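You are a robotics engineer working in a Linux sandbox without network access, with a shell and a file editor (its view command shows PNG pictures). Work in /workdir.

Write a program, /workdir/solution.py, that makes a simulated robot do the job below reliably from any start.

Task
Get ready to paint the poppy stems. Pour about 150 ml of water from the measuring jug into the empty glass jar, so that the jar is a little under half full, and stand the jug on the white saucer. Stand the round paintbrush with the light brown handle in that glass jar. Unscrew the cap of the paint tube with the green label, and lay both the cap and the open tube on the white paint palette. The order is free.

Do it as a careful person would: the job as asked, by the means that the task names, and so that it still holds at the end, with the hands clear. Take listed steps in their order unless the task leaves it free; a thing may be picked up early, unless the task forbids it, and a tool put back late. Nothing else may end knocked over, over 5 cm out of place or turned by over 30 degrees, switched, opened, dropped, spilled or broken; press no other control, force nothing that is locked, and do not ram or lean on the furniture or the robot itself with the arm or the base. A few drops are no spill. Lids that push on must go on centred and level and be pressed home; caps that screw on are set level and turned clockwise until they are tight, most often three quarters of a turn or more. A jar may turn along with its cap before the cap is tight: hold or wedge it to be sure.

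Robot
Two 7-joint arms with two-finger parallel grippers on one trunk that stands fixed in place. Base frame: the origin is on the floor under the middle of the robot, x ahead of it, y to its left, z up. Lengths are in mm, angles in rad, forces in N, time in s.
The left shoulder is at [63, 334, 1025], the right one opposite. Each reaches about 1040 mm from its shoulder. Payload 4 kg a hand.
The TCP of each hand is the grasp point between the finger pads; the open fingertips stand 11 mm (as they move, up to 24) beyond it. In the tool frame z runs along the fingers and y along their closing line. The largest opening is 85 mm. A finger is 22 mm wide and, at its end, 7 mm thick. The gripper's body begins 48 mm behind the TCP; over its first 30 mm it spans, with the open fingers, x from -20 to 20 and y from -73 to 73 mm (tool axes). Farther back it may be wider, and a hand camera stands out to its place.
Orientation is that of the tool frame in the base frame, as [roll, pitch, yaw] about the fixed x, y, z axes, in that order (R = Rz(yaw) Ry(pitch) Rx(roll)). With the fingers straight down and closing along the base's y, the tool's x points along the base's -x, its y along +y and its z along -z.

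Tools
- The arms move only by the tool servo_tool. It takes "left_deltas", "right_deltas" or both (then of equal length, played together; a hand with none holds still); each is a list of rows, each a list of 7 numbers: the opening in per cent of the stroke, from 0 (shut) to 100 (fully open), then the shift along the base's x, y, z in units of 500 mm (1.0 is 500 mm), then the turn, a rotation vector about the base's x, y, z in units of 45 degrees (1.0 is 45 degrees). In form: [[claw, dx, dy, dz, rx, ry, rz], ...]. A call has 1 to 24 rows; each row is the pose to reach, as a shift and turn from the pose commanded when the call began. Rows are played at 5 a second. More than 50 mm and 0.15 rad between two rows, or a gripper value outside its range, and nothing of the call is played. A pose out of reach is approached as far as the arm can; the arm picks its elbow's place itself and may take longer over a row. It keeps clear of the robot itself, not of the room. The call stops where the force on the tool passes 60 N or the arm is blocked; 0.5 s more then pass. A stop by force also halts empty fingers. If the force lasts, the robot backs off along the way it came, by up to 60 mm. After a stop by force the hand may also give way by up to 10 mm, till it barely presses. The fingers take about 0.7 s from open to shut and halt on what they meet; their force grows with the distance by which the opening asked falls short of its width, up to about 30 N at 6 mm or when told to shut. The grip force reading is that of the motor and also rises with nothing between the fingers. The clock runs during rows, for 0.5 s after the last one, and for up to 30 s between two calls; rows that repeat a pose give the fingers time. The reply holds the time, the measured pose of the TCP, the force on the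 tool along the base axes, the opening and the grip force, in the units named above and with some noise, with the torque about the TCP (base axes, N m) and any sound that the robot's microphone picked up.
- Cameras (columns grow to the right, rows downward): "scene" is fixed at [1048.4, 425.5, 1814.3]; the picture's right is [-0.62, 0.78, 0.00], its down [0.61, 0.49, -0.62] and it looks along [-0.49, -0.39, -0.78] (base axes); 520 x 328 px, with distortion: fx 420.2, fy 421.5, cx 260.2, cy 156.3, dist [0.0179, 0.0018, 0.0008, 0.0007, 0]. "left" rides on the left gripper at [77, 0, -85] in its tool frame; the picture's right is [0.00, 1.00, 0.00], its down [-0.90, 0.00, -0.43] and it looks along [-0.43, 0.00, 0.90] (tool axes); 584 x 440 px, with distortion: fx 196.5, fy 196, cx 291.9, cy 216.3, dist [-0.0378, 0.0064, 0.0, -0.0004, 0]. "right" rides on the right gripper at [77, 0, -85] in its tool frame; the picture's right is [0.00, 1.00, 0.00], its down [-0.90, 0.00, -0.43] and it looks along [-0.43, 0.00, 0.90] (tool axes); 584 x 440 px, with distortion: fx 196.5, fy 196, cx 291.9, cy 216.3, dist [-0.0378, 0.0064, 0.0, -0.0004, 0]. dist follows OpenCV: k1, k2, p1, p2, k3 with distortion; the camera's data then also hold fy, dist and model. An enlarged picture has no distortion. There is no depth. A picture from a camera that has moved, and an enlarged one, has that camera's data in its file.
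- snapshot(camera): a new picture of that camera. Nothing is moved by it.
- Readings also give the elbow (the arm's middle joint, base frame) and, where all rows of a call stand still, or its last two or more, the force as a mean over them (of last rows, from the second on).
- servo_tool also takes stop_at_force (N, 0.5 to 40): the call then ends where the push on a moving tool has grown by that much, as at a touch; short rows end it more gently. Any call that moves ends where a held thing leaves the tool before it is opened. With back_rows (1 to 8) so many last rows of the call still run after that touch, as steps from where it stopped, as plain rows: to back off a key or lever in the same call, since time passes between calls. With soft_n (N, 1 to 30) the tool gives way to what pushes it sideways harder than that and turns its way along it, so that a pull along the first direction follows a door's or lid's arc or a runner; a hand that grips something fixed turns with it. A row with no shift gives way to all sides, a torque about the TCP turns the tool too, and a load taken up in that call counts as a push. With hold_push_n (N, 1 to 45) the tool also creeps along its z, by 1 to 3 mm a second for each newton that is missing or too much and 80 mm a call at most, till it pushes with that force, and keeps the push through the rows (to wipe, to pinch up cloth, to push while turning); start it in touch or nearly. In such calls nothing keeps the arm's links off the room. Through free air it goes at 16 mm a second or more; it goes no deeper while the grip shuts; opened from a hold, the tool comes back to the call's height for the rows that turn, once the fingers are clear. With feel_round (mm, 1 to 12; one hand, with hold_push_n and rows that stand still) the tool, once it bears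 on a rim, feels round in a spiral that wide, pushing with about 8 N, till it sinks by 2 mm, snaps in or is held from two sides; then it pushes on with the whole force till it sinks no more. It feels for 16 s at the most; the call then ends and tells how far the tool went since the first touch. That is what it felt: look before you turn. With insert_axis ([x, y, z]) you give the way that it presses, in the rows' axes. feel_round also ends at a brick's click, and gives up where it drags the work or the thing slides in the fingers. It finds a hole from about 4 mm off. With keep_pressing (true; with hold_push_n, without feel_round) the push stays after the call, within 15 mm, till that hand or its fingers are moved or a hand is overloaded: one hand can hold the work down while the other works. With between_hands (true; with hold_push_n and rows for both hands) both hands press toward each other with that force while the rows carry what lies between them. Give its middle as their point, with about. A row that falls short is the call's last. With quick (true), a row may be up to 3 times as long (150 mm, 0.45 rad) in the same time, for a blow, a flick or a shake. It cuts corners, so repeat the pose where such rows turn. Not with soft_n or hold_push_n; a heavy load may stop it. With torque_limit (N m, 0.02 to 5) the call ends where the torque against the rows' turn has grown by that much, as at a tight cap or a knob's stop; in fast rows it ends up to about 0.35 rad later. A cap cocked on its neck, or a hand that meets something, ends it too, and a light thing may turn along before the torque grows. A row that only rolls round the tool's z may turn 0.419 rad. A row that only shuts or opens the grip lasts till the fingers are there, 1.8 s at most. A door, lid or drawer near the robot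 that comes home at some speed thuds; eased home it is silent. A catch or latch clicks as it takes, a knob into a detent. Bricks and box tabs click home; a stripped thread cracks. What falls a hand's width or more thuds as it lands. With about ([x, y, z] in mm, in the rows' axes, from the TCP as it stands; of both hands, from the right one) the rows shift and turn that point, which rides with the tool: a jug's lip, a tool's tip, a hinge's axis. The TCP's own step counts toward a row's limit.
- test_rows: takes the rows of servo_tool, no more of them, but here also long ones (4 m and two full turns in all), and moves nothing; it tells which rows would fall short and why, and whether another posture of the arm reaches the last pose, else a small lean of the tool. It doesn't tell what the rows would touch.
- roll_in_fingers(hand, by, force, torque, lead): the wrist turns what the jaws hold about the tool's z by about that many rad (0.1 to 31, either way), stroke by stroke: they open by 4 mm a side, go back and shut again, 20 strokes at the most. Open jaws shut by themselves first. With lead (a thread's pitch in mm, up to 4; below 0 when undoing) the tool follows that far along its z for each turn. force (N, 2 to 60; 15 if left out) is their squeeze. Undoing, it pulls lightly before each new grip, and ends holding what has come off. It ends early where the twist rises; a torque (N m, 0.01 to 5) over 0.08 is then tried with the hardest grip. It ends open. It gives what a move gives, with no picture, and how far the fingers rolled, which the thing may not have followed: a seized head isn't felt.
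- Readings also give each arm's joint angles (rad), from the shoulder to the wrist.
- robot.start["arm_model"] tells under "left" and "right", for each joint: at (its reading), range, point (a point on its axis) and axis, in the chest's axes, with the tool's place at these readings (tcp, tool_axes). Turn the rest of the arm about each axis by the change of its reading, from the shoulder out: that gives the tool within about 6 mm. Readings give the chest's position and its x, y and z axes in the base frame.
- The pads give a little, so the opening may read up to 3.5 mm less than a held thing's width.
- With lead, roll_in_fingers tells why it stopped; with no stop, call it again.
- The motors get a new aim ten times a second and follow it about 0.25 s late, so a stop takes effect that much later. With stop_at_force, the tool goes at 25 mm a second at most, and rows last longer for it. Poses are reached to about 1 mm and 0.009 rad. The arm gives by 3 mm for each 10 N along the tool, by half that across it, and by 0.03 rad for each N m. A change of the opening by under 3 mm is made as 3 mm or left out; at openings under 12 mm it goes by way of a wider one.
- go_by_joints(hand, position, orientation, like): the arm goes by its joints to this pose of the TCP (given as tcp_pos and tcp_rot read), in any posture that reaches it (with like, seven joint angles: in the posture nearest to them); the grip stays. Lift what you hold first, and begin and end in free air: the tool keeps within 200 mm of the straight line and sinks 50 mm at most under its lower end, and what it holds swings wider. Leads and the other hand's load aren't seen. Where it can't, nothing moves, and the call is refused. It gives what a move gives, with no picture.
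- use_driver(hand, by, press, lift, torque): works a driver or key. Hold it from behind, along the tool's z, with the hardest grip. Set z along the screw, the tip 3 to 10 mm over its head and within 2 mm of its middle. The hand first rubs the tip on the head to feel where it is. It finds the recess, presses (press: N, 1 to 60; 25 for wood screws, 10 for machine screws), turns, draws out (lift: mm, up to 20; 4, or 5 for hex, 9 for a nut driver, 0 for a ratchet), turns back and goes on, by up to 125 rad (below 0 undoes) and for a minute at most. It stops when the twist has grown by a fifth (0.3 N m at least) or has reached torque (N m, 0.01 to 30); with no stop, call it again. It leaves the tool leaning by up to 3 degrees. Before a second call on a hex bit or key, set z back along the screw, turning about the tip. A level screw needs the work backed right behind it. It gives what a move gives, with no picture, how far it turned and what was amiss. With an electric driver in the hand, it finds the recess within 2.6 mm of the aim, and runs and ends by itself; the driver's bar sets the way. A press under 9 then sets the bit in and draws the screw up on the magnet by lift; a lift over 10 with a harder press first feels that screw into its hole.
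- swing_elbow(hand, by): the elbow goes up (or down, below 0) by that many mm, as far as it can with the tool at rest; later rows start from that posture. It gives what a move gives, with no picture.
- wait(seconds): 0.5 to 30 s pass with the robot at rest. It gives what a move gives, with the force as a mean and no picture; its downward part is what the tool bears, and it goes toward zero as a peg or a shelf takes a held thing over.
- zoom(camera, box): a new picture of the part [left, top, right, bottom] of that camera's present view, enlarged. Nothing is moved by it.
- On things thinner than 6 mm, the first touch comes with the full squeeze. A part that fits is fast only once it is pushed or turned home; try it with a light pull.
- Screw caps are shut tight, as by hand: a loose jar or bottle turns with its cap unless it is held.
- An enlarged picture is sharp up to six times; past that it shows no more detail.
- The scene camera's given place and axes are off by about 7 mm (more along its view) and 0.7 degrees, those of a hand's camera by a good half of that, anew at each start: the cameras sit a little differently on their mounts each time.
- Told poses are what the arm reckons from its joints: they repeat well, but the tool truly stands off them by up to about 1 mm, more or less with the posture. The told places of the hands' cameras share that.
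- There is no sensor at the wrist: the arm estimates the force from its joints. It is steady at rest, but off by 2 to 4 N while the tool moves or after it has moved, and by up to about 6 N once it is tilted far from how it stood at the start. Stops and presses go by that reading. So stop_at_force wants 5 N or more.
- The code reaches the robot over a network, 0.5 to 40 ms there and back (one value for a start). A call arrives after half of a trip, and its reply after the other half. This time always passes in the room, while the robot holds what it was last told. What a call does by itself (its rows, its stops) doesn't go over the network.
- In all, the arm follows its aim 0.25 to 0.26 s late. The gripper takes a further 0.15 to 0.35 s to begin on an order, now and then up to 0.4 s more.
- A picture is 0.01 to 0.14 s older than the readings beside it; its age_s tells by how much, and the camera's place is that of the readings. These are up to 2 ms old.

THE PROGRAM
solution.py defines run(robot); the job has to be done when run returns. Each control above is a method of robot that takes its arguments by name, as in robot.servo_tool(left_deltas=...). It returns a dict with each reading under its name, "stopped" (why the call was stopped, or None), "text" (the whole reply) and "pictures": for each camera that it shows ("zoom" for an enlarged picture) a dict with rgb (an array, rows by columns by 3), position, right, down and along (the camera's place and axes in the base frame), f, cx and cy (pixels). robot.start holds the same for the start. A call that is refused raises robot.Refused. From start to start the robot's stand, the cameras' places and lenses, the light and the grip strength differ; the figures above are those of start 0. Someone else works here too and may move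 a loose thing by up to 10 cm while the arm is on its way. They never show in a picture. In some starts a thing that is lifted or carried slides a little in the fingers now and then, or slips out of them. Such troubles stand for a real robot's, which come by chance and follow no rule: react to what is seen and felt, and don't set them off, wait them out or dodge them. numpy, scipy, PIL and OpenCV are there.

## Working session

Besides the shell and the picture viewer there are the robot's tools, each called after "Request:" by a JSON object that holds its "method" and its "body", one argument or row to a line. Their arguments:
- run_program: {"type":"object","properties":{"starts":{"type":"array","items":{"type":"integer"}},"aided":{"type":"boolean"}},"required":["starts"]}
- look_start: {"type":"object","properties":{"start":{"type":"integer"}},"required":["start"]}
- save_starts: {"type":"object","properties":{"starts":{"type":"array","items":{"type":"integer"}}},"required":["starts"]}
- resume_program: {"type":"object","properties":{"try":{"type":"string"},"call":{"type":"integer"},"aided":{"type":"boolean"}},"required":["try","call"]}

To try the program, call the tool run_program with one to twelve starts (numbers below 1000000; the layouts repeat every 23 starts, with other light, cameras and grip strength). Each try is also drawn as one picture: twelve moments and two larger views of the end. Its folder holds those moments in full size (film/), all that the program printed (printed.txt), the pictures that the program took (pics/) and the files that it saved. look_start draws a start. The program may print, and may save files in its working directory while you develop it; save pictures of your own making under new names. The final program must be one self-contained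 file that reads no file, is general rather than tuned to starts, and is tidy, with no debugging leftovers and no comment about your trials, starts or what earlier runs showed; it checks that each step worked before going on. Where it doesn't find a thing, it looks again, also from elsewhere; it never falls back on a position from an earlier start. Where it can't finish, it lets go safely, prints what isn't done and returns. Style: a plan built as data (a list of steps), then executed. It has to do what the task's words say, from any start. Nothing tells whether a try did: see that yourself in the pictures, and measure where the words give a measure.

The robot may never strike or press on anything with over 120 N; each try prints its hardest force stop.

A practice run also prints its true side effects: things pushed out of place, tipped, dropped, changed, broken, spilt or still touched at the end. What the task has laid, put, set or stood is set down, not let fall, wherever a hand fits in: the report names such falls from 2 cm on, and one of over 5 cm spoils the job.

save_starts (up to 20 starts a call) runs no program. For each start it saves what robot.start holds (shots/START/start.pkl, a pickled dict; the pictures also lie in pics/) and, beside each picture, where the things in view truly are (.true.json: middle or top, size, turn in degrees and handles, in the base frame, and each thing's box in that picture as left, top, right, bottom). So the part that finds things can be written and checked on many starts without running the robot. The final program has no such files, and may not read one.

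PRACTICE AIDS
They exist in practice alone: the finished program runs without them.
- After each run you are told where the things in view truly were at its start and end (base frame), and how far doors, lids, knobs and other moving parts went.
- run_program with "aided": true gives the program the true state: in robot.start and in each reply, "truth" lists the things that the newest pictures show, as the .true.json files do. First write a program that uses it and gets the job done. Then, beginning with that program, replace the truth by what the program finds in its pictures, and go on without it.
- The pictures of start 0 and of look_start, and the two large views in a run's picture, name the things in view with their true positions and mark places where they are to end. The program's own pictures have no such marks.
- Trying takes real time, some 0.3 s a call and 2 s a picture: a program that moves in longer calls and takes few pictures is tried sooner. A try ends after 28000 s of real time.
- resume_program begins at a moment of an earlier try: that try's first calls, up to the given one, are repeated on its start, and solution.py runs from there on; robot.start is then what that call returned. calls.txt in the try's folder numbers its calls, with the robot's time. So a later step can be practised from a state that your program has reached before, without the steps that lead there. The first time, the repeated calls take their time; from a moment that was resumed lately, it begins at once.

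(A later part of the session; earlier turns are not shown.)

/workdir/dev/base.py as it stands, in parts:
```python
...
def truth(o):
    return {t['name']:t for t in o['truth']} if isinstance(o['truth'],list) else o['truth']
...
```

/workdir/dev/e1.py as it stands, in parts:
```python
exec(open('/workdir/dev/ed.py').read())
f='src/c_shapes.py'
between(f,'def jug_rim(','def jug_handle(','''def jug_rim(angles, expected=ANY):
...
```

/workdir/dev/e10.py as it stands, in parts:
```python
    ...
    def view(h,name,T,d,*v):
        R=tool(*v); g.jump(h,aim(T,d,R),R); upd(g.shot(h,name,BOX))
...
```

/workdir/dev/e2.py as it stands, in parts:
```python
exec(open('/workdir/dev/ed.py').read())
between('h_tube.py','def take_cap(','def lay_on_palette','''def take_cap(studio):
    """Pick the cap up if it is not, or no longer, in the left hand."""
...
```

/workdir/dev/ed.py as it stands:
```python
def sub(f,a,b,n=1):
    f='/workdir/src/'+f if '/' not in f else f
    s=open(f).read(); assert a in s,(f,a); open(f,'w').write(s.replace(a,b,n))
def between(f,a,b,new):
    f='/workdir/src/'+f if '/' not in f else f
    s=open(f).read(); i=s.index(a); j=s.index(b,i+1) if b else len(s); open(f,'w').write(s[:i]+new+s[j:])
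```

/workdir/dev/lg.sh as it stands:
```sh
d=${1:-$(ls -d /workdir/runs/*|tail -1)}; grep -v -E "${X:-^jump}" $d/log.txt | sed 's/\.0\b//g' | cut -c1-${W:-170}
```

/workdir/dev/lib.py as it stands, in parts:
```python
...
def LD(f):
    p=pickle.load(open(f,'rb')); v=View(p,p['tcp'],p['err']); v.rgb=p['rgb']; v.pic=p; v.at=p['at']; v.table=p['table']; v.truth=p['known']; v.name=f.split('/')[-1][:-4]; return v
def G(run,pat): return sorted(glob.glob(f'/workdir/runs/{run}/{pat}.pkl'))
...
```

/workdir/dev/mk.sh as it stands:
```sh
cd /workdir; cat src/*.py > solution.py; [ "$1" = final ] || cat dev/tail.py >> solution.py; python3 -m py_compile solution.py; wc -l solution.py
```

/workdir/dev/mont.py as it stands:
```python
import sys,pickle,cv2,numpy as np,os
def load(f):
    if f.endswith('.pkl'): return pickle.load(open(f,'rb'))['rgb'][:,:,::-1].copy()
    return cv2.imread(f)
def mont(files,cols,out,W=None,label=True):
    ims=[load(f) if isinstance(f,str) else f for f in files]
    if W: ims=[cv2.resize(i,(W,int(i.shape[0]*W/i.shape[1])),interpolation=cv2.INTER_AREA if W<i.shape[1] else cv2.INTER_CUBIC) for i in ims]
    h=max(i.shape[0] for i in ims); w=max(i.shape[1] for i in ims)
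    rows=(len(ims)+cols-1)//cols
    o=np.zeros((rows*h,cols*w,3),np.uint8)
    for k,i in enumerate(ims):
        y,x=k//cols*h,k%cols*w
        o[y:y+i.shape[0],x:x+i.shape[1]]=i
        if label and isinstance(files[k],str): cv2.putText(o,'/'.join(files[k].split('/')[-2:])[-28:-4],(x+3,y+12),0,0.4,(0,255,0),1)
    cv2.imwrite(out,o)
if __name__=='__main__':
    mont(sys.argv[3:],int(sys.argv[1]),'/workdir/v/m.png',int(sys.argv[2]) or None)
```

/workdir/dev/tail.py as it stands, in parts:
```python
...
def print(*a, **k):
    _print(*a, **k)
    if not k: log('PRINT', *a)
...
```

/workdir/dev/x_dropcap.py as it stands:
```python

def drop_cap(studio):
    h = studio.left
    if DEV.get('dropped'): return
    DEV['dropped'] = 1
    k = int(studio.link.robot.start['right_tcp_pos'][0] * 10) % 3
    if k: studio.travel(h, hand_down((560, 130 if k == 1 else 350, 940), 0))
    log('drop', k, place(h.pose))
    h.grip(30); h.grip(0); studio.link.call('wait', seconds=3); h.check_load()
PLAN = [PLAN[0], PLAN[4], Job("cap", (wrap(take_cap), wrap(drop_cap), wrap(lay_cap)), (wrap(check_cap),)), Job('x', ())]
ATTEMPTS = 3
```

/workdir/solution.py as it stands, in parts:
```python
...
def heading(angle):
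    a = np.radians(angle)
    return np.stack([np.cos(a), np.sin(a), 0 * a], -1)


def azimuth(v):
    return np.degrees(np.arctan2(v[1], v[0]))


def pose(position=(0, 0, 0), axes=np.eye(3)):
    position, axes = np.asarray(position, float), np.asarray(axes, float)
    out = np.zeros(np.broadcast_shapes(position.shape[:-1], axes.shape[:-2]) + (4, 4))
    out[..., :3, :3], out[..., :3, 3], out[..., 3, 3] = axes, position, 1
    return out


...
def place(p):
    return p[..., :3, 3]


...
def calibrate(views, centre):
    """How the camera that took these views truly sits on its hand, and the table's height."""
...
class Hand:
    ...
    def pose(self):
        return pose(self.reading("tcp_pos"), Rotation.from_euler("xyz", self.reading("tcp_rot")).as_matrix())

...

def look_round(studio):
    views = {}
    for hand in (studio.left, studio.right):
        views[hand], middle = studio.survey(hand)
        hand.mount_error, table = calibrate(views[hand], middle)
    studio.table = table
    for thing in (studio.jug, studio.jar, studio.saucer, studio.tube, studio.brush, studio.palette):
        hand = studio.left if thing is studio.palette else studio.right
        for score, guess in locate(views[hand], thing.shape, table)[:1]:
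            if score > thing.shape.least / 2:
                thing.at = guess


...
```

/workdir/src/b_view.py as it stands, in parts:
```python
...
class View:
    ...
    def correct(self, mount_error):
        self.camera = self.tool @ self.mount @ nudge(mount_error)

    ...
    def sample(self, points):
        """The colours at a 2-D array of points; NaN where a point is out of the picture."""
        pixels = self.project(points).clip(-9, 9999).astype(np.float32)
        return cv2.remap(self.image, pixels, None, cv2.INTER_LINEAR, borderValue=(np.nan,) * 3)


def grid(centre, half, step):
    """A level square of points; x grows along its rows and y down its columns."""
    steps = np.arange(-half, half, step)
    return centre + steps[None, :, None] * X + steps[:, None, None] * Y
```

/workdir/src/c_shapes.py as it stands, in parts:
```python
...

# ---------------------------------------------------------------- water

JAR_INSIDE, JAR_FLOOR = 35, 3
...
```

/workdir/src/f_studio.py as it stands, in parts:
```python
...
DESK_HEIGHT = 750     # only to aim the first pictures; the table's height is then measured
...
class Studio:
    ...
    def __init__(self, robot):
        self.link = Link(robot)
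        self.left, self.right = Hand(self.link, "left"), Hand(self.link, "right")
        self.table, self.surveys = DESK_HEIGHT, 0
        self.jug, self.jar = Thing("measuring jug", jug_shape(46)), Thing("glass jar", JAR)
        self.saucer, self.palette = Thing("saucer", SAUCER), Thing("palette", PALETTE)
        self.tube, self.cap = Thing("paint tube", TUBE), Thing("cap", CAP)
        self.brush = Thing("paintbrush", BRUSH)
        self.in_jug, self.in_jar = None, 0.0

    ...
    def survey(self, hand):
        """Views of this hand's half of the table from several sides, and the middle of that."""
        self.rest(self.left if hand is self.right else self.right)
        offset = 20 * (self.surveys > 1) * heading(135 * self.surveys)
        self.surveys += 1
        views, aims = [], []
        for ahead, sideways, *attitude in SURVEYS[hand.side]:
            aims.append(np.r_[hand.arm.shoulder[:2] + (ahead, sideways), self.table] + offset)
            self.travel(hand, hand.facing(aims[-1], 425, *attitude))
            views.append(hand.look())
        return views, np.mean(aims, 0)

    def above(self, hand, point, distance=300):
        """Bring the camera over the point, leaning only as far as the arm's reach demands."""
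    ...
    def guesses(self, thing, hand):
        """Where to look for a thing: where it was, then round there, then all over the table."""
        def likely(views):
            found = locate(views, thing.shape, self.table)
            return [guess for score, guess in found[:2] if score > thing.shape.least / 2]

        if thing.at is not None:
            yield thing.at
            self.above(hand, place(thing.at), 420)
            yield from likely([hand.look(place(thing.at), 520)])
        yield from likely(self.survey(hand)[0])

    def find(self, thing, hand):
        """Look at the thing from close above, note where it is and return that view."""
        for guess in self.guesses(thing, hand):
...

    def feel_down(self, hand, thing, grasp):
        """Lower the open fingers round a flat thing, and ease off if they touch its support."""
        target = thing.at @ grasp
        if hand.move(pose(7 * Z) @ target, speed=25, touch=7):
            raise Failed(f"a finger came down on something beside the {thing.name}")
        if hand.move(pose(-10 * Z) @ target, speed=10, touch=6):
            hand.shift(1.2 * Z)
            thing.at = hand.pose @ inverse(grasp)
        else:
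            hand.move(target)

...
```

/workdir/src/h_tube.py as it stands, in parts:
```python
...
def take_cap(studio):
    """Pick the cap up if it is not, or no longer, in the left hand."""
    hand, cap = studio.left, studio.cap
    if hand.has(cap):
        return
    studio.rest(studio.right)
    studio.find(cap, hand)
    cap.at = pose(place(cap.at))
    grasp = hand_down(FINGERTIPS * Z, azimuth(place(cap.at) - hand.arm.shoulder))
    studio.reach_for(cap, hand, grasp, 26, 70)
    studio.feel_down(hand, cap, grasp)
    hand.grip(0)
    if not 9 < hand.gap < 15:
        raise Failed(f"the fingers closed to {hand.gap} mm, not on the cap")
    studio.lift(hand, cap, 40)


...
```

View /workdir/v/m.png

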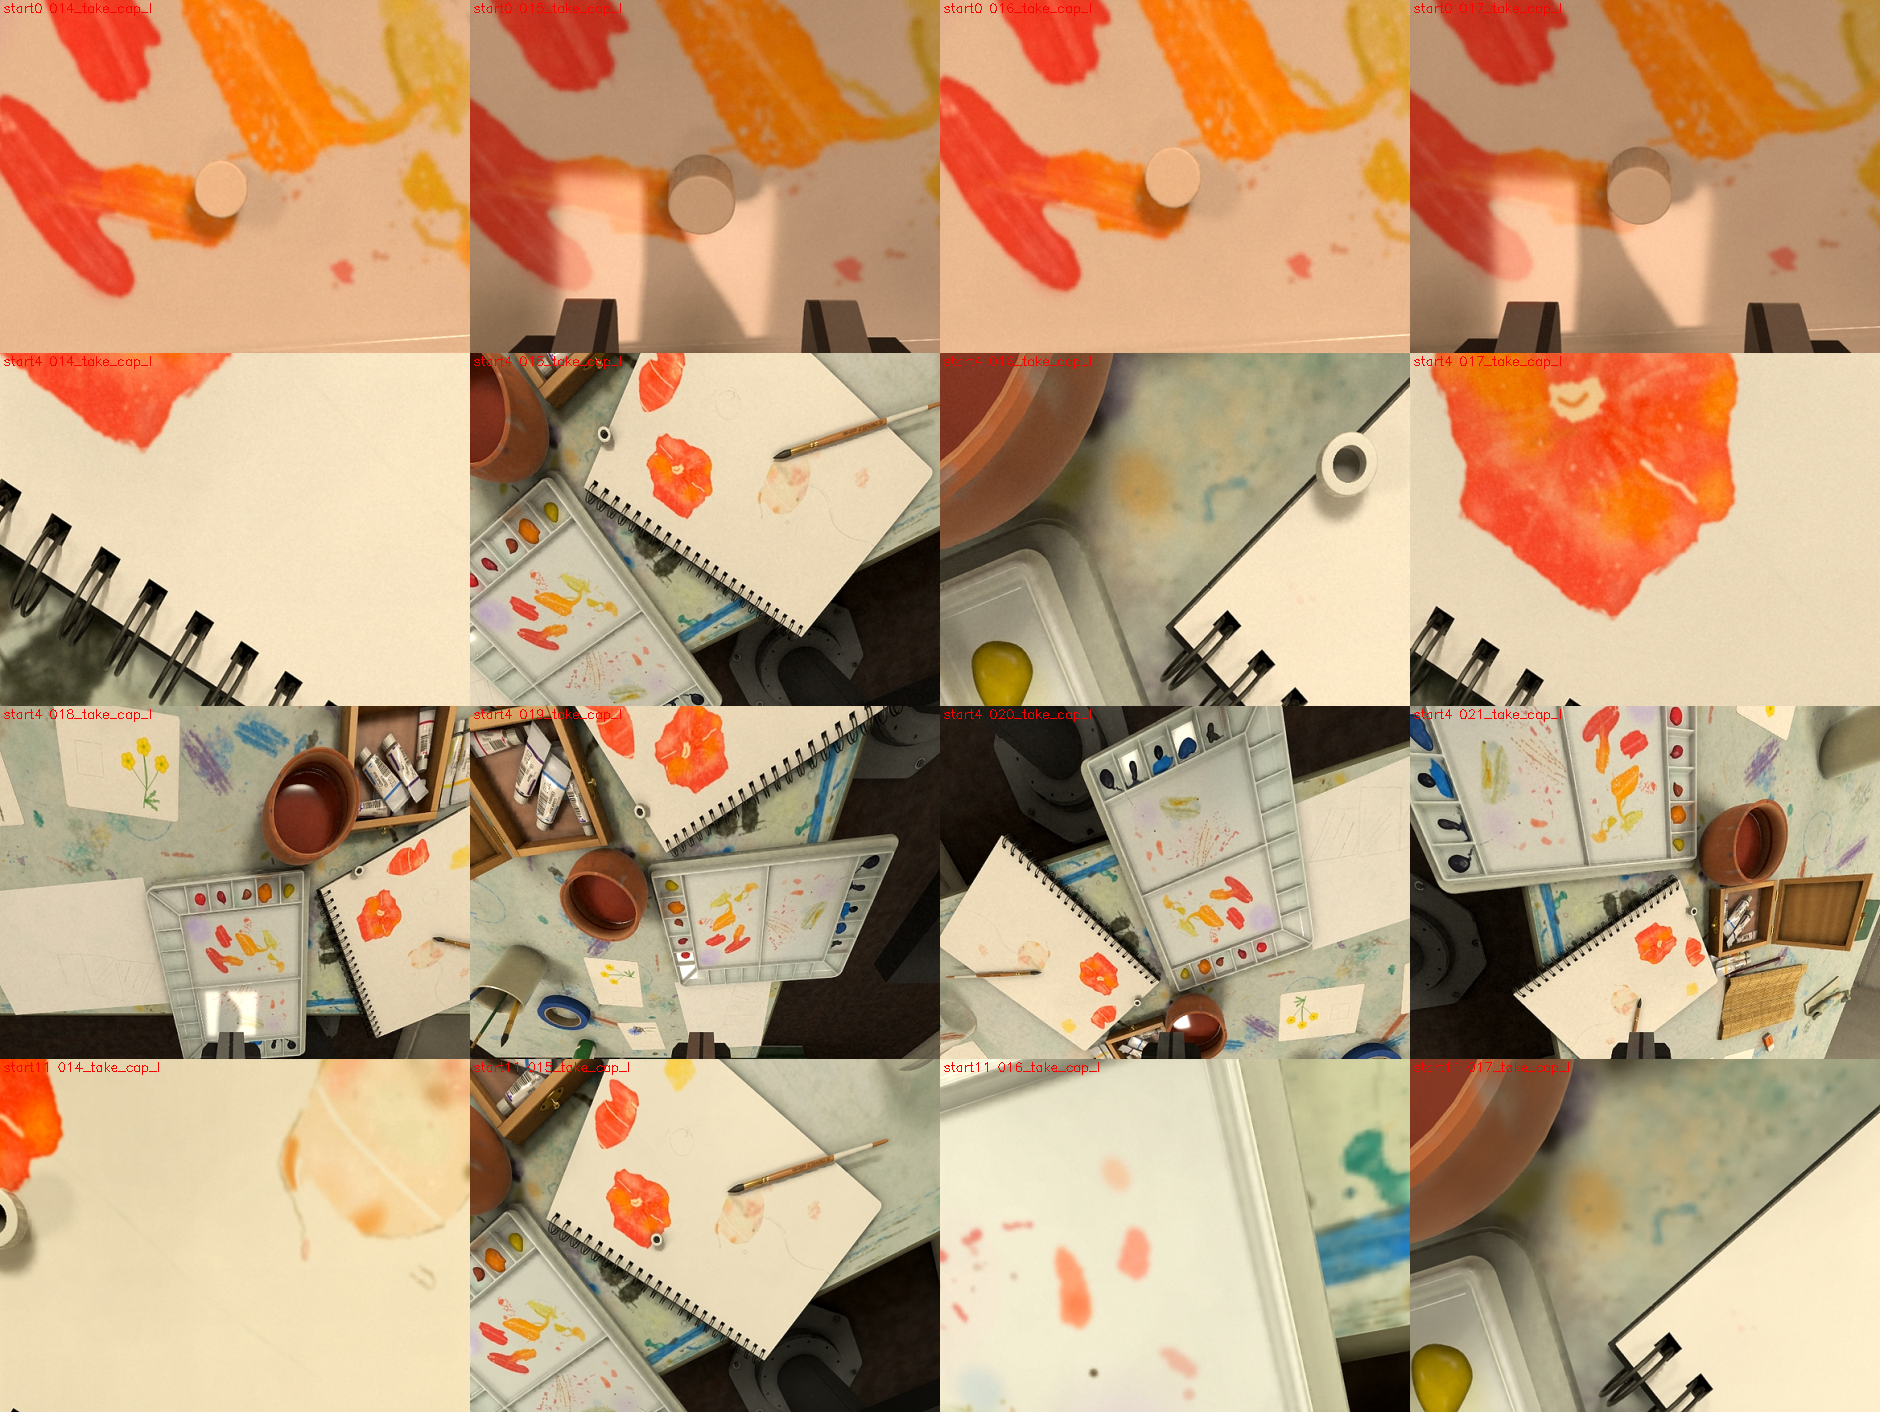

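```bash
cd /workdir; cat > dev/t9.py <<'E'
exec(open('/workdir/dev/lib.py').read())
import warnings; warnings.simplefilter('ignore')
ims=[]
for r in ('039_start4','039_start11'):
    now=[LD(f) for f in G(r,'*take_cap_l')[4:8]]; then=[LD(f) for f in G(r,'*look_round_l')]
    for v in then: v.correct(now[0].pic['err'])
    mid=np.array([545,270,now[0].table]); t0=time.time()
    points=np.vstack([grid(mid+z*Z,350,2) for z in (8,16,24)])
    ch=np.nan_to_num(np.nanmedian([np.linalg.norm(a.sample(points)-b.sample(points),axis=2) for a,b in zip(now,then)],0))
    cnt=np.sum([np.isfinite(a.sample(points)[...,0]) for a in now],0)
    ch*=cnt>=3
    sm=cv2.GaussianBlur(ch,(0,0),2)-cv2.GaussianBlur(ch,(0,0),5)
    ims.append(np.clip(ch*600,0,255).T)
    print(now[0].truth['tube cap']['centre'],time.time()-t0)
    for _ in range(6):
        y,x=np.unravel_index(sm.argmax(),sm.shape); print(points[y,x],sm[y,x]); sm[np.hypot(*(points-points[y,x])[...,:2].transpose(2,0,1))<20]=-1
cv2.imwrite('v/m.png',np.vstack(ims))
E
python3 dev/t9.py
```

```text
[638.0, 142.0, 771.0] 0.2904658317565918
[349.   -28.   774.19] 0.2933525
[367.   -40.   758.19] 0.26961032
[637.   142.   774.19] 0.2423309
[299.   194.   766.19] 0.2373066
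[325.    88.   758.19] 0.2367366
[373.   124.   758.19] 0.23280483
[540.0, 142.0, 771.0] 0.2662813663482666
[541.   144.   775.14] 0.33501574
[355.   -30.   775.14] 0.29456085
[369.   122.   759.14] 0.20056264
[301.   192.   759.14] 0.19141431
[329.    94.   775.14] 0.17189837
[457.   -78.   775.14] 0.16494137[ WARN:0@0.969] global loadsave.cpp:1063 imwrite_ Unsupported depth image for selected encoder is fallbacked to CV_8U.
```

View /workdir/v/m.png

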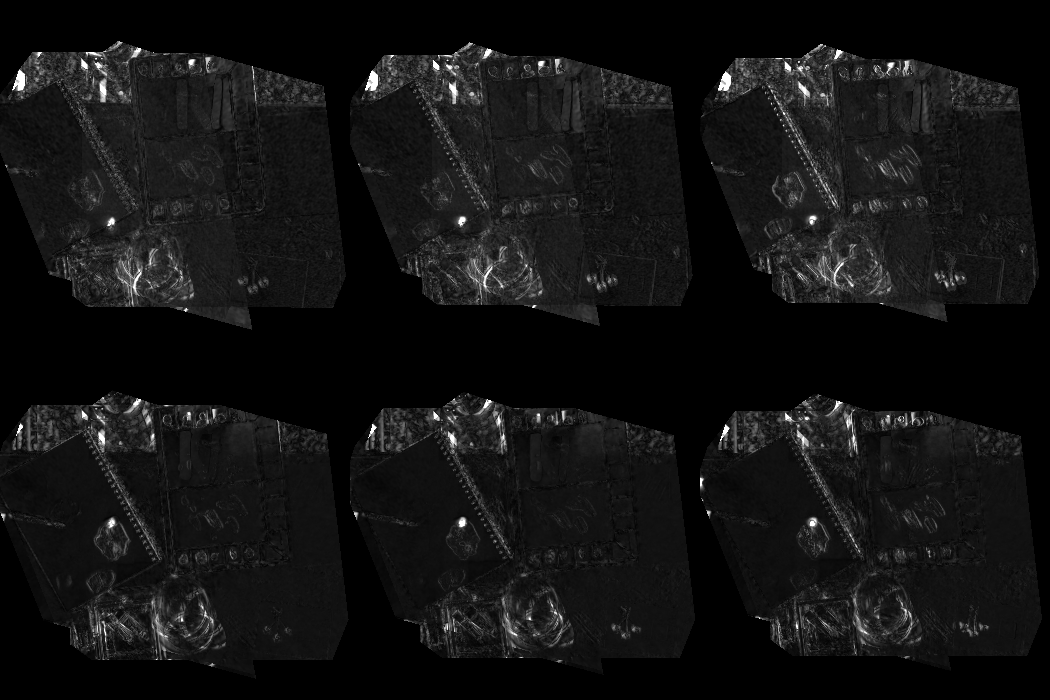

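```bash
cd /workdir; cat > dev/e3.py <<'E'
exec(open('/workdir/dev/ed.py').read())
f='f_studio.py'
sub(f,'''        self.table, self.surveys = DESK_HEIGHT, 0
''','''        self.table = DESK_HEIGHT
        self.offset = np.zeros(3)     # of the surveys; it changes if one has to be made from elsewhere
        self.first_views = {}
''')
sub(f,'''        offset = 20 * (self.surveys > 1) * heading(135 * self.surveys)
        self.surveys += 1
''','')
sub(f,'self.table] + offset)','self.table] + self.offset)')
sub(f,'''        if thing.at is not None:
            yield thing.at
            self.above(hand, place(thing.at), 420)
''','''        if thing.at is not None:
            yield thing.at
        if thing is self.cap:
            yield from newcomers(self.first_views[hand], *self.survey(hand))
            return
        if thing.at is not None:
            self.above(hand, place(thing.at), 420)
''')
sub(f,'''thing, grasp):
        """Lower the open''','''thing, grasp, doubt=7):
        """Lower the open''')
sub(f,'pose(7 * Z) @ target','pose(doubt * Z) @ target')
sub(f,'pose(-10 * Z) @ target','pose(-(doubt + 3) * Z) @ target')
between(f,'def look_round(','    studio.table = table','''def look_round(studio):
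    views = studio.first_views
    if views:
        studio.offset = 20 * heading(azimuth(studio.offset) + 135)
    for hand in (studio.left, studio.right):
        views[hand], middle = studio.survey(hand)
        hand.mount_error, table = calibrate(views[hand], middle)
''')
sub('c_shapes.py','''# ---------------------------------------------------------------- water
''','''def newcomers(before, after, middle, keep=4):
    """Rough poses of small things that have turned up between two sets of views from the same places."""
    points = np.vstack([grid(middle + z * Z, 350, 2) for z in (6, 14, 22)])
    brightness = lambda views: np.exp([view.sample(points)[..., 0] for view in views])
    change = np.median(np.nan_to_num(abs(brightness(after) - brightness(before))), 0)
    spots = cv2.GaussianBlur(change, (0, 0), 2) - cv2.GaussianBlur(change, (0, 0), 5)
    for _ in range(keep):
        point = points[np.unravel_index(spots.argmax(), spots.shape)]
        spots[np.linalg.norm(points - point, axis=2) < 30] = -np.inf
        yield pose(point - 6 * Z)


# ---------------------------------------------------------------- water
''')
f='h_tube.py'
sub(f,'cap.at = pose(place(cap.at))','cap.at = pose(np.r_[place(cap.at)[:2], studio.table + 7])')
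sub(f,'studio.feel_down(hand, cap, grasp)','studio.feel_down(hand, cap, grasp, doubt=12)')
sub(f,'''    if not 9 < hand.gap < 15:
''','''    if not 9 < hand.gap < 15:
        cap.at = None
''')
E
python3 dev/e3.py; bash dev/mk.sh; cat dev/x_dropcap.py >> solution.py
```

```text
1438 solution.pyTraceback (most recent call last):
  File "/workdir/dev/e3.py", line 28, in <module>
    between(f,'def look_round(','    studio.table = table','''def look_round(studio):
    ~~~~~~~^^^^^^^^^^^^^^^^^^^^^^^^^^^^^^^^^^^^^^^^^^^^^^^^^^^^^^^^^^^^^^^^^^^^^^^^^^
        views = studio.first_views
        ^^^^^^^^^^^^^^^^^^^^^^^^^^
    ...<4 lines>...
            hand.mount_error, table = calibrate(views[hand], middle)
            ^^^^^^^^^^^^^^^^^^^^^^^^^^^^^^^^^^^^^^^^^^^^^^^^^^^^^^^^
    ''')
    ^^^^
  File "<string>", line 6, in between
ValueError: substring not found
```

Request:
{"method": "run_program", "body": {
  "starts": [0,4,11],
  "aided": true
}}

```text
start 0: the program crashed; ended at 227 s after 58 calls; force stops 0; side effects: tube green is still touched; picture: runs/040_start0/film.png
truly, at the start (base frame, mm): measuring jug middle [580.0, -295.0, 822.0], turned -90.0 degrees; glass jar middle [640.0, -160.0, 802.0], turned -90.0 degrees; saucer middle [780.0, -410.0, 760.0], turned -90.0 degrees; round paintbrush middle [578.0, -26.0, 769.0], turned 168.0 degrees; sap green paint tube middle [511.0, -143.0, 757.0], turned 1.0 degrees; paint palette middle [517.0, 366.0, 765.0], turned -84.0 degrees
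truly, at the end (base frame, mm): measuring jug middle [580.0, -295.0, 822.0], turned -90.0 degrees; glass jar middle [640.0, -160.0, 802.0], turned -90.0 degrees; saucer middle [780.0, -410.0, 760.0], turned -90.0 degrees; round paintbrush middle [578.0, -26.0, 769.0], turned 168.0 degrees; sap green paint tube middle [430.0, -367.0, 1082.0], turned -88.0 degrees; paint palette middle [517.0, 366.0, 765.0], turned -84.0 degrees; palette lid middle [516.0, 362.0, 754.0], turned -84.0 degrees; tube cap middle [559.0, 308.0, 766.0], turned -113.0 degrees; terracotta water pot middle [745.0, 280.0, 795.0], turned -90.0 degrees; sketchbook middle [583.0, 80.0, 761.0], turned -61.0 degrees; poppy page middle [589.0, 69.0, 765.0], turned to -0.0 degrees (shut 0.0, open 160.0); pencil sketch middle [564.0, 641.0, 750.0], its own corners [[447.0, 780.0, 751.0], [472.0, 484.0, 750.0], [681.0, 502.0, 750.0], [656.0, 798.0, 750.0]], 100% lying open; violet paint tube middle [762.0, 175.0, 760.0], turned 6.0 degrees; cobalt blue paint tube middle [789.0, 178.0, 765.0], turned -41.0 degrees; wooden paint box middle [799.0, 174.0, 765.0], turned -84.0 degrees; mauve paint tube middle [798.0, 155.0, 767.0], turned -51.0 degrees
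truly, parts that move: poppy page turns from 0 (shut) to 160 (open) degrees: -0 at the start, -0 to -0 on the way, -0 at the end; bamboo slats turns from 62 (shut) to 0 (open) degrees: 62.3 at the start, 62.3 to 62.3 on the way, 62.3 at the end
drop_cap: the cap did not stay in the fingers
Traceback (most recent call last):
  File "solution.py", line 1322, in run
    if set(job.needs) & set(missed) or not carry_out(job, studio):
                                           ~~~~~~~~~^^^^^^^^^^^^^
  File "solution.py", line 1316, in carry_out
    return any(attempt(job.steps + job.check, studio) for _ in range(ATTEMPTS))
  File "solution.py", line 1316, in <genexpr>
    return any(attempt(job.steps + job.check, studio) for _ in range(ATTEMPTS))
               ~~~~~~~^^^^^^^^^^^^^^^^^^^^^^^^^^^^^^^
  File "solution.py", line 1304, in attempt
    step(studio)
    ~~~~^^^^^^^^
  File "solution.py", line 1405, in g
    try: return f(st)
                ~^^^^
  File "solution.py", line 1142, in take_cap
    studio.find(cap, hand)
    ~~~~~~~~~~~^^^^^^^^^^^
  File "solution.py", line 1387, in g
    DEV['thing'] = thing; return f(self, thing, *a, **k)
                                 ~^^^^^^^^^^^^^^^^^^^^^^
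  File "solution.py", line 858, in find
    for guess in self.guesses(thing, hand):
                 ~~~~~~~~~~~~^^^^^^^^^^^^^
  File "solution.py", line 849, in guesses
    yield from newcomers(self.first_views[hand], *self.survey(hand))
               ^^^^^^^^^
NameError: name 'newcomers' is not defined

start 4: the program crashed; ended at 224 s after 56 calls; force stops 0; side effects: tube green is still touched; picture: runs/040_start4/film.png
truly, at the start (base frame, mm): measuring jug middle [530.0, -345.0, 822.0], turned -90.0 degrees; glass jar middle [590.0, -210.0, 802.0], turned -90.0 degrees; saucer middle [730.0, -460.0, 760.0], turned -90.0 degrees; round paintbrush middle [528.0, -76.0, 769.0], turned 168.0 degrees; sap green paint tube middle [461.0, -193.0, 757.0], turned 1.0 degrees; paint palette middle [467.0, 316.0, 765.0], turned -84.0 degrees; tube cap middle [460.0, -154.0, 759.0], turned 1.0 degrees; poppy page middle [539.0, 19.0, 765.0], turned to -0.0 degrees (shut 0.0, open 160.0); sketchbook middle [533.0, 30.0, 761.0], turned -61.0 degrees; poppy study card middle [700.0, -280.0, 750.0], turned -86.0 degrees
truly, at the end (base frame, mm): measuring jug middle [530.0, -345.0, 822.0], turned -90.0 degrees; glass jar middle [590.0, -210.0, 802.0], turned -90.0 degrees; saucer middle [730.0, -460.0, 760.0], turned -90.0 degrees; round paintbrush middle [528.0, -76.0, 769.0], turned 168.0 degrees; sap green paint tube middle [418.0, -374.0, 1082.0], turned -86.0 degrees; paint palette middle [467.0, 316.0, 765.0], turned -84.0 degrees; tube cap middle [557.0, 98.0, 772.0], turned 18.0 degrees; sketchbook middle [533.0, 30.0, 761.0], turned -61.0 degrees; poppy page middle [539.0, 19.0, 765.0], turned to -0.0 degrees (shut 0.0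, open 160.0); palette lid middle [466.0, 312.0, 754.0], turned -84.0 degrees; terracotta water pot middle [695.0, 230.0, 795.0], turned -90.0 degrees; violet paint tube middle [712.0, 125.0, 760.0], turned 6.0 degrees; cobalt blue paint tube middle [739.0, 128.0, 765.0], turned -41.0 degrees; mauve paint tube middle [748.0, 105.0, 767.0], turned -51.0 degrees; orange paint tube middle [737.0, 55.0, 754.0], turned -82.0 degrees; wooden paint box middle [749.0, 124.0, 765.0], turned -84.0 degrees
truly, parts that move: poppy page turns from 0 (shut) to 160 (open) degrees: -0 at the start, -0 to -0 on the way, -0 at the end; brass hook turns from 0 (shut) to 80 (open) degrees: 80 at the start, 80 to 80 on the way, 80 at the end; bamboo slats turns from 62 (shut) to 0 (open) degrees: 62.3 at the start, 62.3 to 62.3 on the way, 62.3 at the end; bamboo slats turns from 30 (shut) to 0 (open) degrees: 2.3 at the start, 2.3 to 2.3 on the way, 2.3 at the end
drop_cap: the cap did not stay in the fingers
Traceback (most recent call last):
  File "solution.py", line 1322, in run
    if set(job.needs) & set(missed) or not carry_out(job, studio):
                                           ~~~~~~~~~^^^^^^^^^^^^^
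  File "solution.py", line 1316, in carry_out
    return any(attempt(job.steps + job.check, studio) for _ in range(ATTEMPTS))
  File "solution.py", line 1316, in <genexpr>
    return any(attempt(job.steps + job.check, studio) for _ in range(ATTEMPTS))
               ~~~~~~~^^^^^^^^^^^^^^^^^^^^^^^^^^^^^^^
  File "solution.py", line 1304, in attempt
    step(studio)
    ~~~~^^^^^^^^
  File "solution.py", line 1405, in g
    try: return f(st)
                ~^^^^
  File "solution.py", line 1142, in take_cap
    studio.find(cap, hand)
    ~~~~~~~~~~~^^^^^^^^^^^
  File "solution.py", line 1387, in g
    DEV['thing'] = thing; return f(self, thing, *a, **k)
                                 ~^^^^^^^^^^^^^^^^^^^^^^
  File "solution.py", line 858, in find
    for guess in self.guesses(thing, hand):
                 ~~~~~~~~~~~~^^^^^^^^^^^^^
  File "solution.py", line 849, in guesses
    yield from newcomers(self.first_views[hand], *self.survey(hand))
               ^^^^^^^^^
NameError: name 'newcomers' is not defined

start 11: the program crashed; ended at 221 s after 54 calls; force stops 0; side effects: tube green is still touched; picture: runs/040_start11/film.png
truly, at the start (base frame, mm): measuring jug middle [530.0, -295.0, 822.0], turned -90.0 degrees; glass jar middle [590.0, -160.0, 802.0], turned -90.0 degrees; saucer middle [730.0, -410.0, 760.0], turned -90.0 degrees; round paintbrush middle [528.0, -26.0, 769.0], turned 168.0 degrees; sap green paint tube middle [461.0, -143.0, 757.0], turned 1.0 degrees; paint palette middle [467.0, 366.0, 765.0], turned -84.0 degrees; poppy page middle [539.0, 69.0, 765.0], turned to -0.0 degrees (shut 0.0, open 160.0); sketchbook middle [533.0, 80.0, 761.0], turned -61.0 degrees; tube cap middle [460.0, -104.0, 759.0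], turned 1.0 degrees
truly, at the end (base frame, mm): measuring jug middle [530.0, -295.0, 822.0], turned -90.0 degrees; glass jar middle [590.0, -160.0, 802.0], turned -90.0 degrees; saucer middle [730.0, -410.0, 760.0], turned -90.0 degrees; round paintbrush middle [528.0, -26.0, 769.0], turned 168.0 degrees; sap green paint tube middle [427.0, -372.0, 1083.0], turned -87.0 degrees; paint palette middle [467.0, 366.0, 765.0], turned -84.0 degrees; tube cap middle [542.0, 155.0, 772.0], turned -29.0 degrees; sketchbook middle [533.0, 80.0, 761.0], turned -61.0 degrees; poppy page middle [539.0, 69.0, 765.0], turned to -0.0 degrees (shut 0.0, open 160.0); palette lid middle [466.0, 362.0, 754.0], turned -84.0 degrees; violet paint tube middle [712.0, 175.0, 760.0], turned 6.0 degrees; tube cap middle [708.0, 213.0, 762.0], turned 6.0 degrees; terracotta water pot middle [695.0, 280.0, 795.0], turned -90.0 degrees; cobalt blue paint tube middle [739.0, 178.0, 765.0], turned -41.0 degrees; orange paint tube middle [737.0, 105.0, 754.0], turned -82.0 degrees; mauve paint tube middle [748.0, 155.0, 767.0], turned -51.0 degrees
truly, parts that move: poppy page turns from 0 (shut) to 160 (open) degrees: -0 at the start, -0 to -0 on the way, -0 at the end; bamboo slats turns from 62 (shut) to 0 (open) degrees: 62.3 at the start, 62.3 to 62.3 on the way, 62.3 at the end; bamboo slats turns from 115 (shut) to 0 (open) degrees: 115.5 at the start, 115.5 to 115.5 on the way, 115.5 at the end; bamboo slats turns from 30 (shut) to 0 (open) degrees: 2.3 at the start, 2.3 to 2.3 on the way, 2.3 at the end; bamboo slats turns from 30 (shut) to 0 (open) degrees: -0 at the start, -0 to -0 on the way, -0 at the end
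drop_cap: the cap did not stay in the fingers
Traceback (most recent call last):
  File "solution.py", line 1322, in run
    if set(job.needs) & set(missed) or not carry_out(job, studio):
                                           ~~~~~~~~~^^^^^^^^^^^^^
  File "solution.py", line 1316, in carry_out
    return any(attempt(job.steps + job.check, studio) for _ in range(ATTEMPTS))
  File "solution.py", line 1316, in <genexpr>
    return any(attempt(job.steps + job.check, studio) for _ in range(ATTEMPTS))
               ~~~~~~~^^^^^^^^^^^^^^^^^^^^^^^^^^^^^^^
  File "solution.py", line 1304, in attempt
    step(studio)
    ~~~~^^^^^^^^
  File "solution.py", line 1405, in g
    try: return f(st)
                ~^^^^
  File "solution.py", line 1142, in take_cap
    studio.find(cap, hand)
    ~~~~~~~~~~~^^^^^^^^^^^
  File "solution.py", line 1387, in g
    DEV['thing'] = thing; return f(self, thing, *a, **k)
                                 ~^^^^^^^^^^^^^^^^^^^^^^
  File "solution.py", line 858, in find
    for guess in self.guesses(thing, hand):
                 ~~~~~~~~~~~~^^^^^^^^^^^^^
  File "solution.py", line 849, in guesses
    yield from newcomers(self.first_views[hand], *self.survey(hand))
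               ^^^^^^^^^
NameError: name 'newcomers' is not defined
```

```bash
cd /workdir; for s in 0 4 11; do echo == $s; bash dev/lg.sh runs/040_start$s | sed -n '/^drop_cap/,$p' | cut -c1-150| head -24; done
```

```text
== 0
drop_cap 194.7 cpu 28
drop 2 [560.1, 349.9, 939.9]
  inhand 207.9 e cap [-1, 41, 174] z 766 -113 180 gap 30.4 0
  grip left 0 0 24.7
PRINT drop_cap: the cap did not stay in the fingers
take_cap 215.1 cpu 28
  see 014_take_cap_l cap False 0.4 shift 11.2 err [-40.7 -26.3   9.6] 0
== 4
drop_cap 198.1 cpu 30
drop 0 [513.6, 117.6, 992.7]
  inhand 199.9 e cap [-154, 87, 140] z 772 18 90 gap 30.4 0
  grip left 0 0 21.5
PRINT drop_cap: the cap did not stay in the fingers
take_cap 205.1 cpu 30
  see 014_take_cap_l cap False 0.19 shift 26 err [-43.6  39.2   7.7] -0
== 11
drop_cap 195.7 cpu 30
drop 0 [512.1, 118.8, 993.5]
  inhand 197.4 e cap [-172, 115, 91] z 772 -29 90 gap 30.3 0
  grip left 0 0 31.3
PRINT drop_cap: the cap did not stay in the fingers
take_cap 202.8 cpu 30
  inhand 210.5  tube [-17, -1, 16] z 1084 -87 112 gap 19.6 4.1
  see 014_take_cap_l cap False 0.11 shift 12.8 err [  2.8 -75.    7.1] -0
```

```bash
cd /workdir; python3 - <<'E'
s=open('dev/e3.py').read()
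s="exec(open('/workdir/dev/ed.py').read())\nf='g_water.py'\n"+s[s.index("between(f,'def look_round("):]
exec(s)
E
bash dev/mk.sh; cat dev/x_dropcap.py >> solution.py; python3 -m pyflakes solution.py 2>&1 | head; grep -n "def newcomers\|first_views" solution.py
```

```text
1453 solution.py
python3.13: No module named pyflakes
395:def newcomers(before, after, middle, keep=4):
808:        self.first_views = {}
861:            yield from newcomers(self.first_views[hand], *self.survey(hand))
933:    views = studio.first_views
```

Request:
{"method": "run_program", "body": {
  "starts": [0,4,11],
  "aided": true
}}

```text
start 0: the program ran to its end; ended at 339 s after 114 calls; force stops 0; side effects: none; picture: runs/041_start0/film.png
truly, at the start (base frame, mm): measuring jug middle [580.0, -295.0, 822.0], turned -90.0 degrees; glass jar middle [640.0, -160.0, 802.0], turned -90.0 degrees; saucer middle [780.0, -410.0, 760.0], turned -90.0 degrees; round paintbrush middle [578.0, -26.0, 769.0], turned 168.0 degrees; sap green paint tube middle [511.0, -143.0, 757.0], turned 1.0 degrees; paint palette middle [517.0, 366.0, 765.0], turned -84.0 degrees
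truly, at the end (base frame, mm): measuring jug middle [580.0, -295.0, 822.0], turned -90.0 degrees; glass jar middle [640.0, -160.0, 802.0], turned -90.0 degrees; saucer middle [780.0, -410.0, 760.0], turned -90.0 degrees; round paintbrush middle [578.0, -26.0, 769.0], turned 168.0 degrees; sap green paint tube middle [511.0, -146.0, 757.0], turned 2.0 degrees; paint palette middle [517.0, 366.0, 765.0], turned -84.0 degrees; palette lid middle [516.0, 362.0, 754.0], turned -84.0 degrees; tube cap middle [571.0, 401.0, 766.0], turned -150.0 degrees; pencil sketch middle [564.0, 641.0, 750.0], its own corners [[447.0, 780.0, 751.0], [472.0, 484.0, 750.0], [681.0, 502.0, 750.0], [656.0, 798.0, 750.0]], 100% lying open
truly, parts that move: poppy page turns from 0 (shut) to 160 (open) degrees: -0 at the start, -0 to -0 on the way, -0 at the end; bamboo slats turns from 62 (shut) to 0 (open) degrees: 62.3 at the start, 62.3 to 62.3 on the way, 62.3 at the end
drop_cap: the cap did not stay in the fingers
All done.

start 4: the program ran to its end; ended at 366 s after 120 calls; force stops 0; side effects: none; picture: runs/041_start4/film.png
truly, at the start (base frame, mm): measuring jug middle [530.0, -345.0, 822.0], turned -90.0 degrees; glass jar middle [590.0, -210.0, 802.0], turned -90.0 degrees; saucer middle [730.0, -460.0, 760.0], turned -90.0 degrees; round paintbrush middle [528.0, -76.0, 769.0], turned 168.0 degrees; sap green paint tube middle [461.0, -193.0, 757.0], turned 1.0 degrees; paint palette middle [467.0, 316.0, 765.0], turned -84.0 degrees; tube cap middle [460.0, -154.0, 759.0], turned 1.0 degrees; poppy page middle [539.0, 19.0, 765.0], turned to -0.0 degrees (shut 0.0, open 160.0); sketchbook middle [533.0, 30.0, 761.0], turned -61.0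 degrees; poppy study card middle [700.0, -280.0, 750.0], turned -86.0 degrees
truly, at the end (base frame, mm): measuring jug middle [530.0, -345.0, 822.0], turned -90.0 degrees; glass jar middle [590.0, -210.0, 802.0], turned -90.0 degrees; saucer middle [730.0, -460.0, 760.0], turned -90.0 degrees; round paintbrush middle [528.0, -76.0, 769.0], turned 168.0 degrees; sap green paint tube middle [462.0, -196.0, 757.0], turned 3.0 degrees; paint palette middle [467.0, 316.0, 765.0], turned -84.0 degrees; palette lid middle [466.0, 312.0, 754.0], turned -84.0 degrees; pencil sketch middle [514.0, 591.0, 750.0], its own corners [[397.0, 730.0, 751.0], [422.0, 434.0, 750.0], [631.0, 452.0, 750.0], [606.0, 748.0, 750.0]], 100% lying open; poppy study card middle [700.0, -280.0, 750.0], turned -86.0 degrees
truly, parts that move: poppy page turns from 0 (shut) to 160 (open) degrees: -0 at the start, -0 to -0 on the way, -0 at the end; brass hook turns from 0 (shut) to 80 (open) degrees: 80 at the start, 80 to 80 on the way, 80 at the end; bamboo slats turns from 62 (shut) to 0 (open) degrees: 62.3 at the start, 62.3 to 62.3 on the way, 62.3 at the end; bamboo slats turns from 30 (shut) to 0 (open) degrees: 2.3 at the start, 2.3 to 2.3 on the way, 2.3 at the end; wooden paint box lid turns from 0 (shut) to 112 (open) degrees: 112 at the start, 112 to 112 on the way, 112 at the end
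drop_cap: the cap did not stay in the fingers
take_cap: the cap was not found
take_cap: the cap was not found
Not done: cap

start 11: the program ran to its end; ended at 358 s after 118 calls; force stops 0; side effects: none; picture: runs/041_start11/film.png
truly, at the start (base frame, mm): measuring jug middle [530.0, -295.0, 822.0], turned -90.0 degrees; glass jar middle [590.0, -160.0, 802.0], turned -90.0 degrees; saucer middle [730.0, -410.0, 760.0], turned -90.0 degrees; round paintbrush middle [528.0, -26.0, 769.0], turned 168.0 degrees; sap green paint tube middle [461.0, -143.0, 757.0], turned 1.0 degrees; paint palette middle [467.0, 366.0, 765.0], turned -84.0 degrees; poppy page middle [539.0, 69.0, 765.0], turned to -0.0 degrees (shut 0.0, open 160.0); sketchbook middle [533.0, 80.0, 761.0], turned -61.0 degrees; tube cap middle [460.0, -104.0, 759.0], turned 1.0 degrees
truly, at the end (base frame, mm): measuring jug middle [530.0, -295.0, 822.0], turned -90.0 degrees; glass jar middle [590.0, -160.0, 802.0], turned -90.0 degrees; saucer middle [730.0, -410.0, 760.0], turned -90.0 degrees; round paintbrush middle [528.0, -26.0, 769.0], turned 168.0 degrees; sap green paint tube middle [463.0, -145.0, 757.0], turned 1.0 degrees; paint palette middle [467.0, 366.0, 765.0], turned -84.0 degrees; palette lid middle [466.0, 362.0, 754.0], turned -84.0 degrees; pencil sketch middle [514.0, 641.0, 750.0], its own corners [[397.0, 780.0, 751.0], [422.0, 484.0, 750.0], [631.0, 502.0, 750.0], [606.0, 798.0, 750.0]], 100% lying open; terracotta water pot middle [695.0, 280.0, 795.0], turned -90.0 degrees
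truly, parts that move: poppy page turns from 0 (shut) to 160 (open) degrees: -0 at the start, -0 to -0 on the way, -0 at the end; bamboo slats turns from 62 (shut) to 0 (open) degrees: 62.3 at the start, 62.3 to 62.3 on the way, 62.3 at the end; bamboo slats turns from 115 (shut) to 0 (open) degrees: 115.5 at the start, 115.5 to 115.5 on the way, 115.5 at the end; bamboo slats turns from 30 (shut) to 0 (open) degrees: 2.3 at the start, 2.3 to 2.3 on the way, 2.3 at the end; bamboo slats turns from 30 (shut) to 0 (open) degrees: -0 at the start, -0 to -0 on the way, -0 at the end; wooden paint box lid turns from 0 (shut) to 112 (open) degrees: 112 at the start, 112 to 112 on the way, 112 at the end
drop_cap: the cap did not stay in the fingers
take_cap: the cap was not found
take_cap: the cap was not found
Not done: cap
```

```bash
cd /workdir; for s in 0 4 11; do echo == $s; bash dev/lg.sh runs/041_start$s | sed -n '/^drop_cap/,$p' | cut -c1-150| head -24; done
```

```text
== 0
drop_cap 198.4 cpu 33
drop 2 [560, 350.2, 939.8]
  inhand 211.7 e cap [-8, 50, 174] z 766 -151 180 gap 30.4 0
  grip left 0 0 24.2
PRINT drop_cap: the cap did not stay in the fingers
take_cap 218.9 cpu 34
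  see 014_take_cap_l cap False 0.4 shift 10.6 err [-26.5 -48.5  10.1] 0
  see 019_take_cap_l cap True 0.79 shift 0.3 err [1.6 0.4 3.5] 0
  see 020_take_cap_l cap True 0.73 shift 0.8 err [ 2.3 -0.   8.5] 0
  stop 274.7 in row 7 (left hand): the force on the tool changed  [550.5, 298.8, 784.6]
  grip left 0 12.5 30
  inhand 279.1 e cap [-0, -0, 19] z 807 -153 180 gap 12.5 29.7
drop_cap 279.1 cpu 35
lay_cap 279.1 cpu 35
  see 021_lay_cap_l palette True 0.4 shift 1.1 err [ 4.5 -1.8  2.2] -0.3
  see 022_lay_cap_l palette True 0.27 shift 2.4 err [4.4 0.6 2.2] -0.2
  stop 291.3 in row 11 (left hand): the force on the tool changed [570.4, 401.7, 785.5]
check_cap 295.9 cpu 36
  see 023_check_cap_l palette True 0.42 shift 0.2 err [ 4.6 -2.   2.2] -0.2
  see 024_check_cap_l cap True 0.78 shift 2.4 err [2.2 0.4 1.5] 0
check_cap 302.6 cpu 36
  see 025_check_cap_l palette True 0.41 shift 0.1 err [ 4.5 -2.   2.2] -0.3
  see 026_check_cap_l cap True 0.78 shift 0.2 err [2.  0.4 2.1] 0
  inhand 320.3  tube [-15, 0, 15] z 757 2 87 gap 19.9 3.4
== 4
drop_cap 200.8 cpu 34
drop 0 [515.5, 117.1, 992.1]
  inhand 202.5 e cap [-200, 43, 134] z 772 -178 90 gap 30.4 0
  grip left 0 0 20.8
PRINT drop_cap: the cap did not stay in the fingers
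take_cap 208 cpu 34
  see 014_take_cap_l cap False 0.16 shift 39.6 err [122.6 -31.8   1.8] 0
  inhand 234.4  tube [-19, 1, 18] z 1082 -87 111 gap 19.5 3.7
  see 019_take_cap_l cap False 0.33 shift 0.8 err [ 3.8 -1.2 18.8] 0
  see 020_take_cap_l cap False 0.14 shift 3.7 err [ 288.8 -304.2   17.3] 0
  see 021_take_cap_l cap False 0.12 shift 3.9 err [-104.2   17.5   23. ] 0
  see 022_take_cap_l cap False 0.23 shift 11.8 err [ 282.9 -270.1   14.5] 0
PRINT take_cap: the cap was not found
take_cap 280.9 cpu 37
  see 023_take_cap_l cap False 0.23 shift 20.8 err [84.5  7.3  6.4] 0
  see 028_take_cap_l cap False 0.34 shift 0.8 err [ 4.6 -0.9 26. ] 0
  see 029_take_cap_l cap False 0.44 shift 6.9 err [-144.6  -47.5    3. ] 0
  see 030_take_cap_l cap False 0.42 shift 2.3 err [-91.8 -40.6  13. ] 0
  see 031_take_cap_l cap False 0.51 shift 10.4 err [ 281.4 -217.9   13.5] 0
PRINT take_cap: the cap was not found
  inhand 347.8  tube [-17, -1, 15] z 758 3 87 gap 19.5 3.9
  stop 347.8 in row 20 (right hand): the force on the tool change [463.3, -183.4, 778.5]
PRINT Not done: cap
== 11
drop_cap 199.2 cpu 34
drop 0 [510.5, 119.6, 994.3]
  inhand 201.1 e cap [-232, 35, 105] z 772 40 90 gap 30 0
  grip left 0 0 32.1
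PRINT drop_cap: the cap did not stay in the fingers
take_cap 206.6 cpu 34
  inhand 214.2  tube [-16, -1, 16] z 1084 -87 113 gap 20 5.1
  see 014_take_cap_l cap False 0.08 shift 12.5 err [-135.    42.7    7.4] 0
  see 019_take_cap_l cap False 0.41 shift 1.6 err [-0.3  0.4  4.7] -0
  see 020_take_cap_l cap False 0.47 shift 2.4 err [ 83.3 -79.   -5.8] -0
  see 021_take_cap_l cap False 0.29 shift 8.8 err [ 47.5 -13.6  14.9] -0
  see 022_take_cap_l cap False 0.26 shift 4.7 err [ 0.6 93.4  6.8] -0
PRINT take_cap: the cap was not found
take_cap 273.2 cpu 36
  see 023_take_cap_l cap False 0.13 shift 11.6 err [-134.5   43.5   15.9] 0
  see 028_take_cap_l cap False 0.36 shift 1.8 err [-0.4  0.8 12.1] -0
  see 029_take_cap_l cap False 0.38 shift 9.9 err [-115.8  325.9   12. ] -0
  see 030_take_cap_l cap False 0.23 shift 5 err [ 69.3 -74.2  -2.2] -0
  see 031_take_cap_l cap False 0.17 shift 9.5 err [-137.2  -13.4    8.9] -0
PRINT take_cap: the cap was not found
  stop 340.3 in row 19 (right hand): the force on the tool change [462.7, -136.8, 777.4]
PRINT Not done: cap
```

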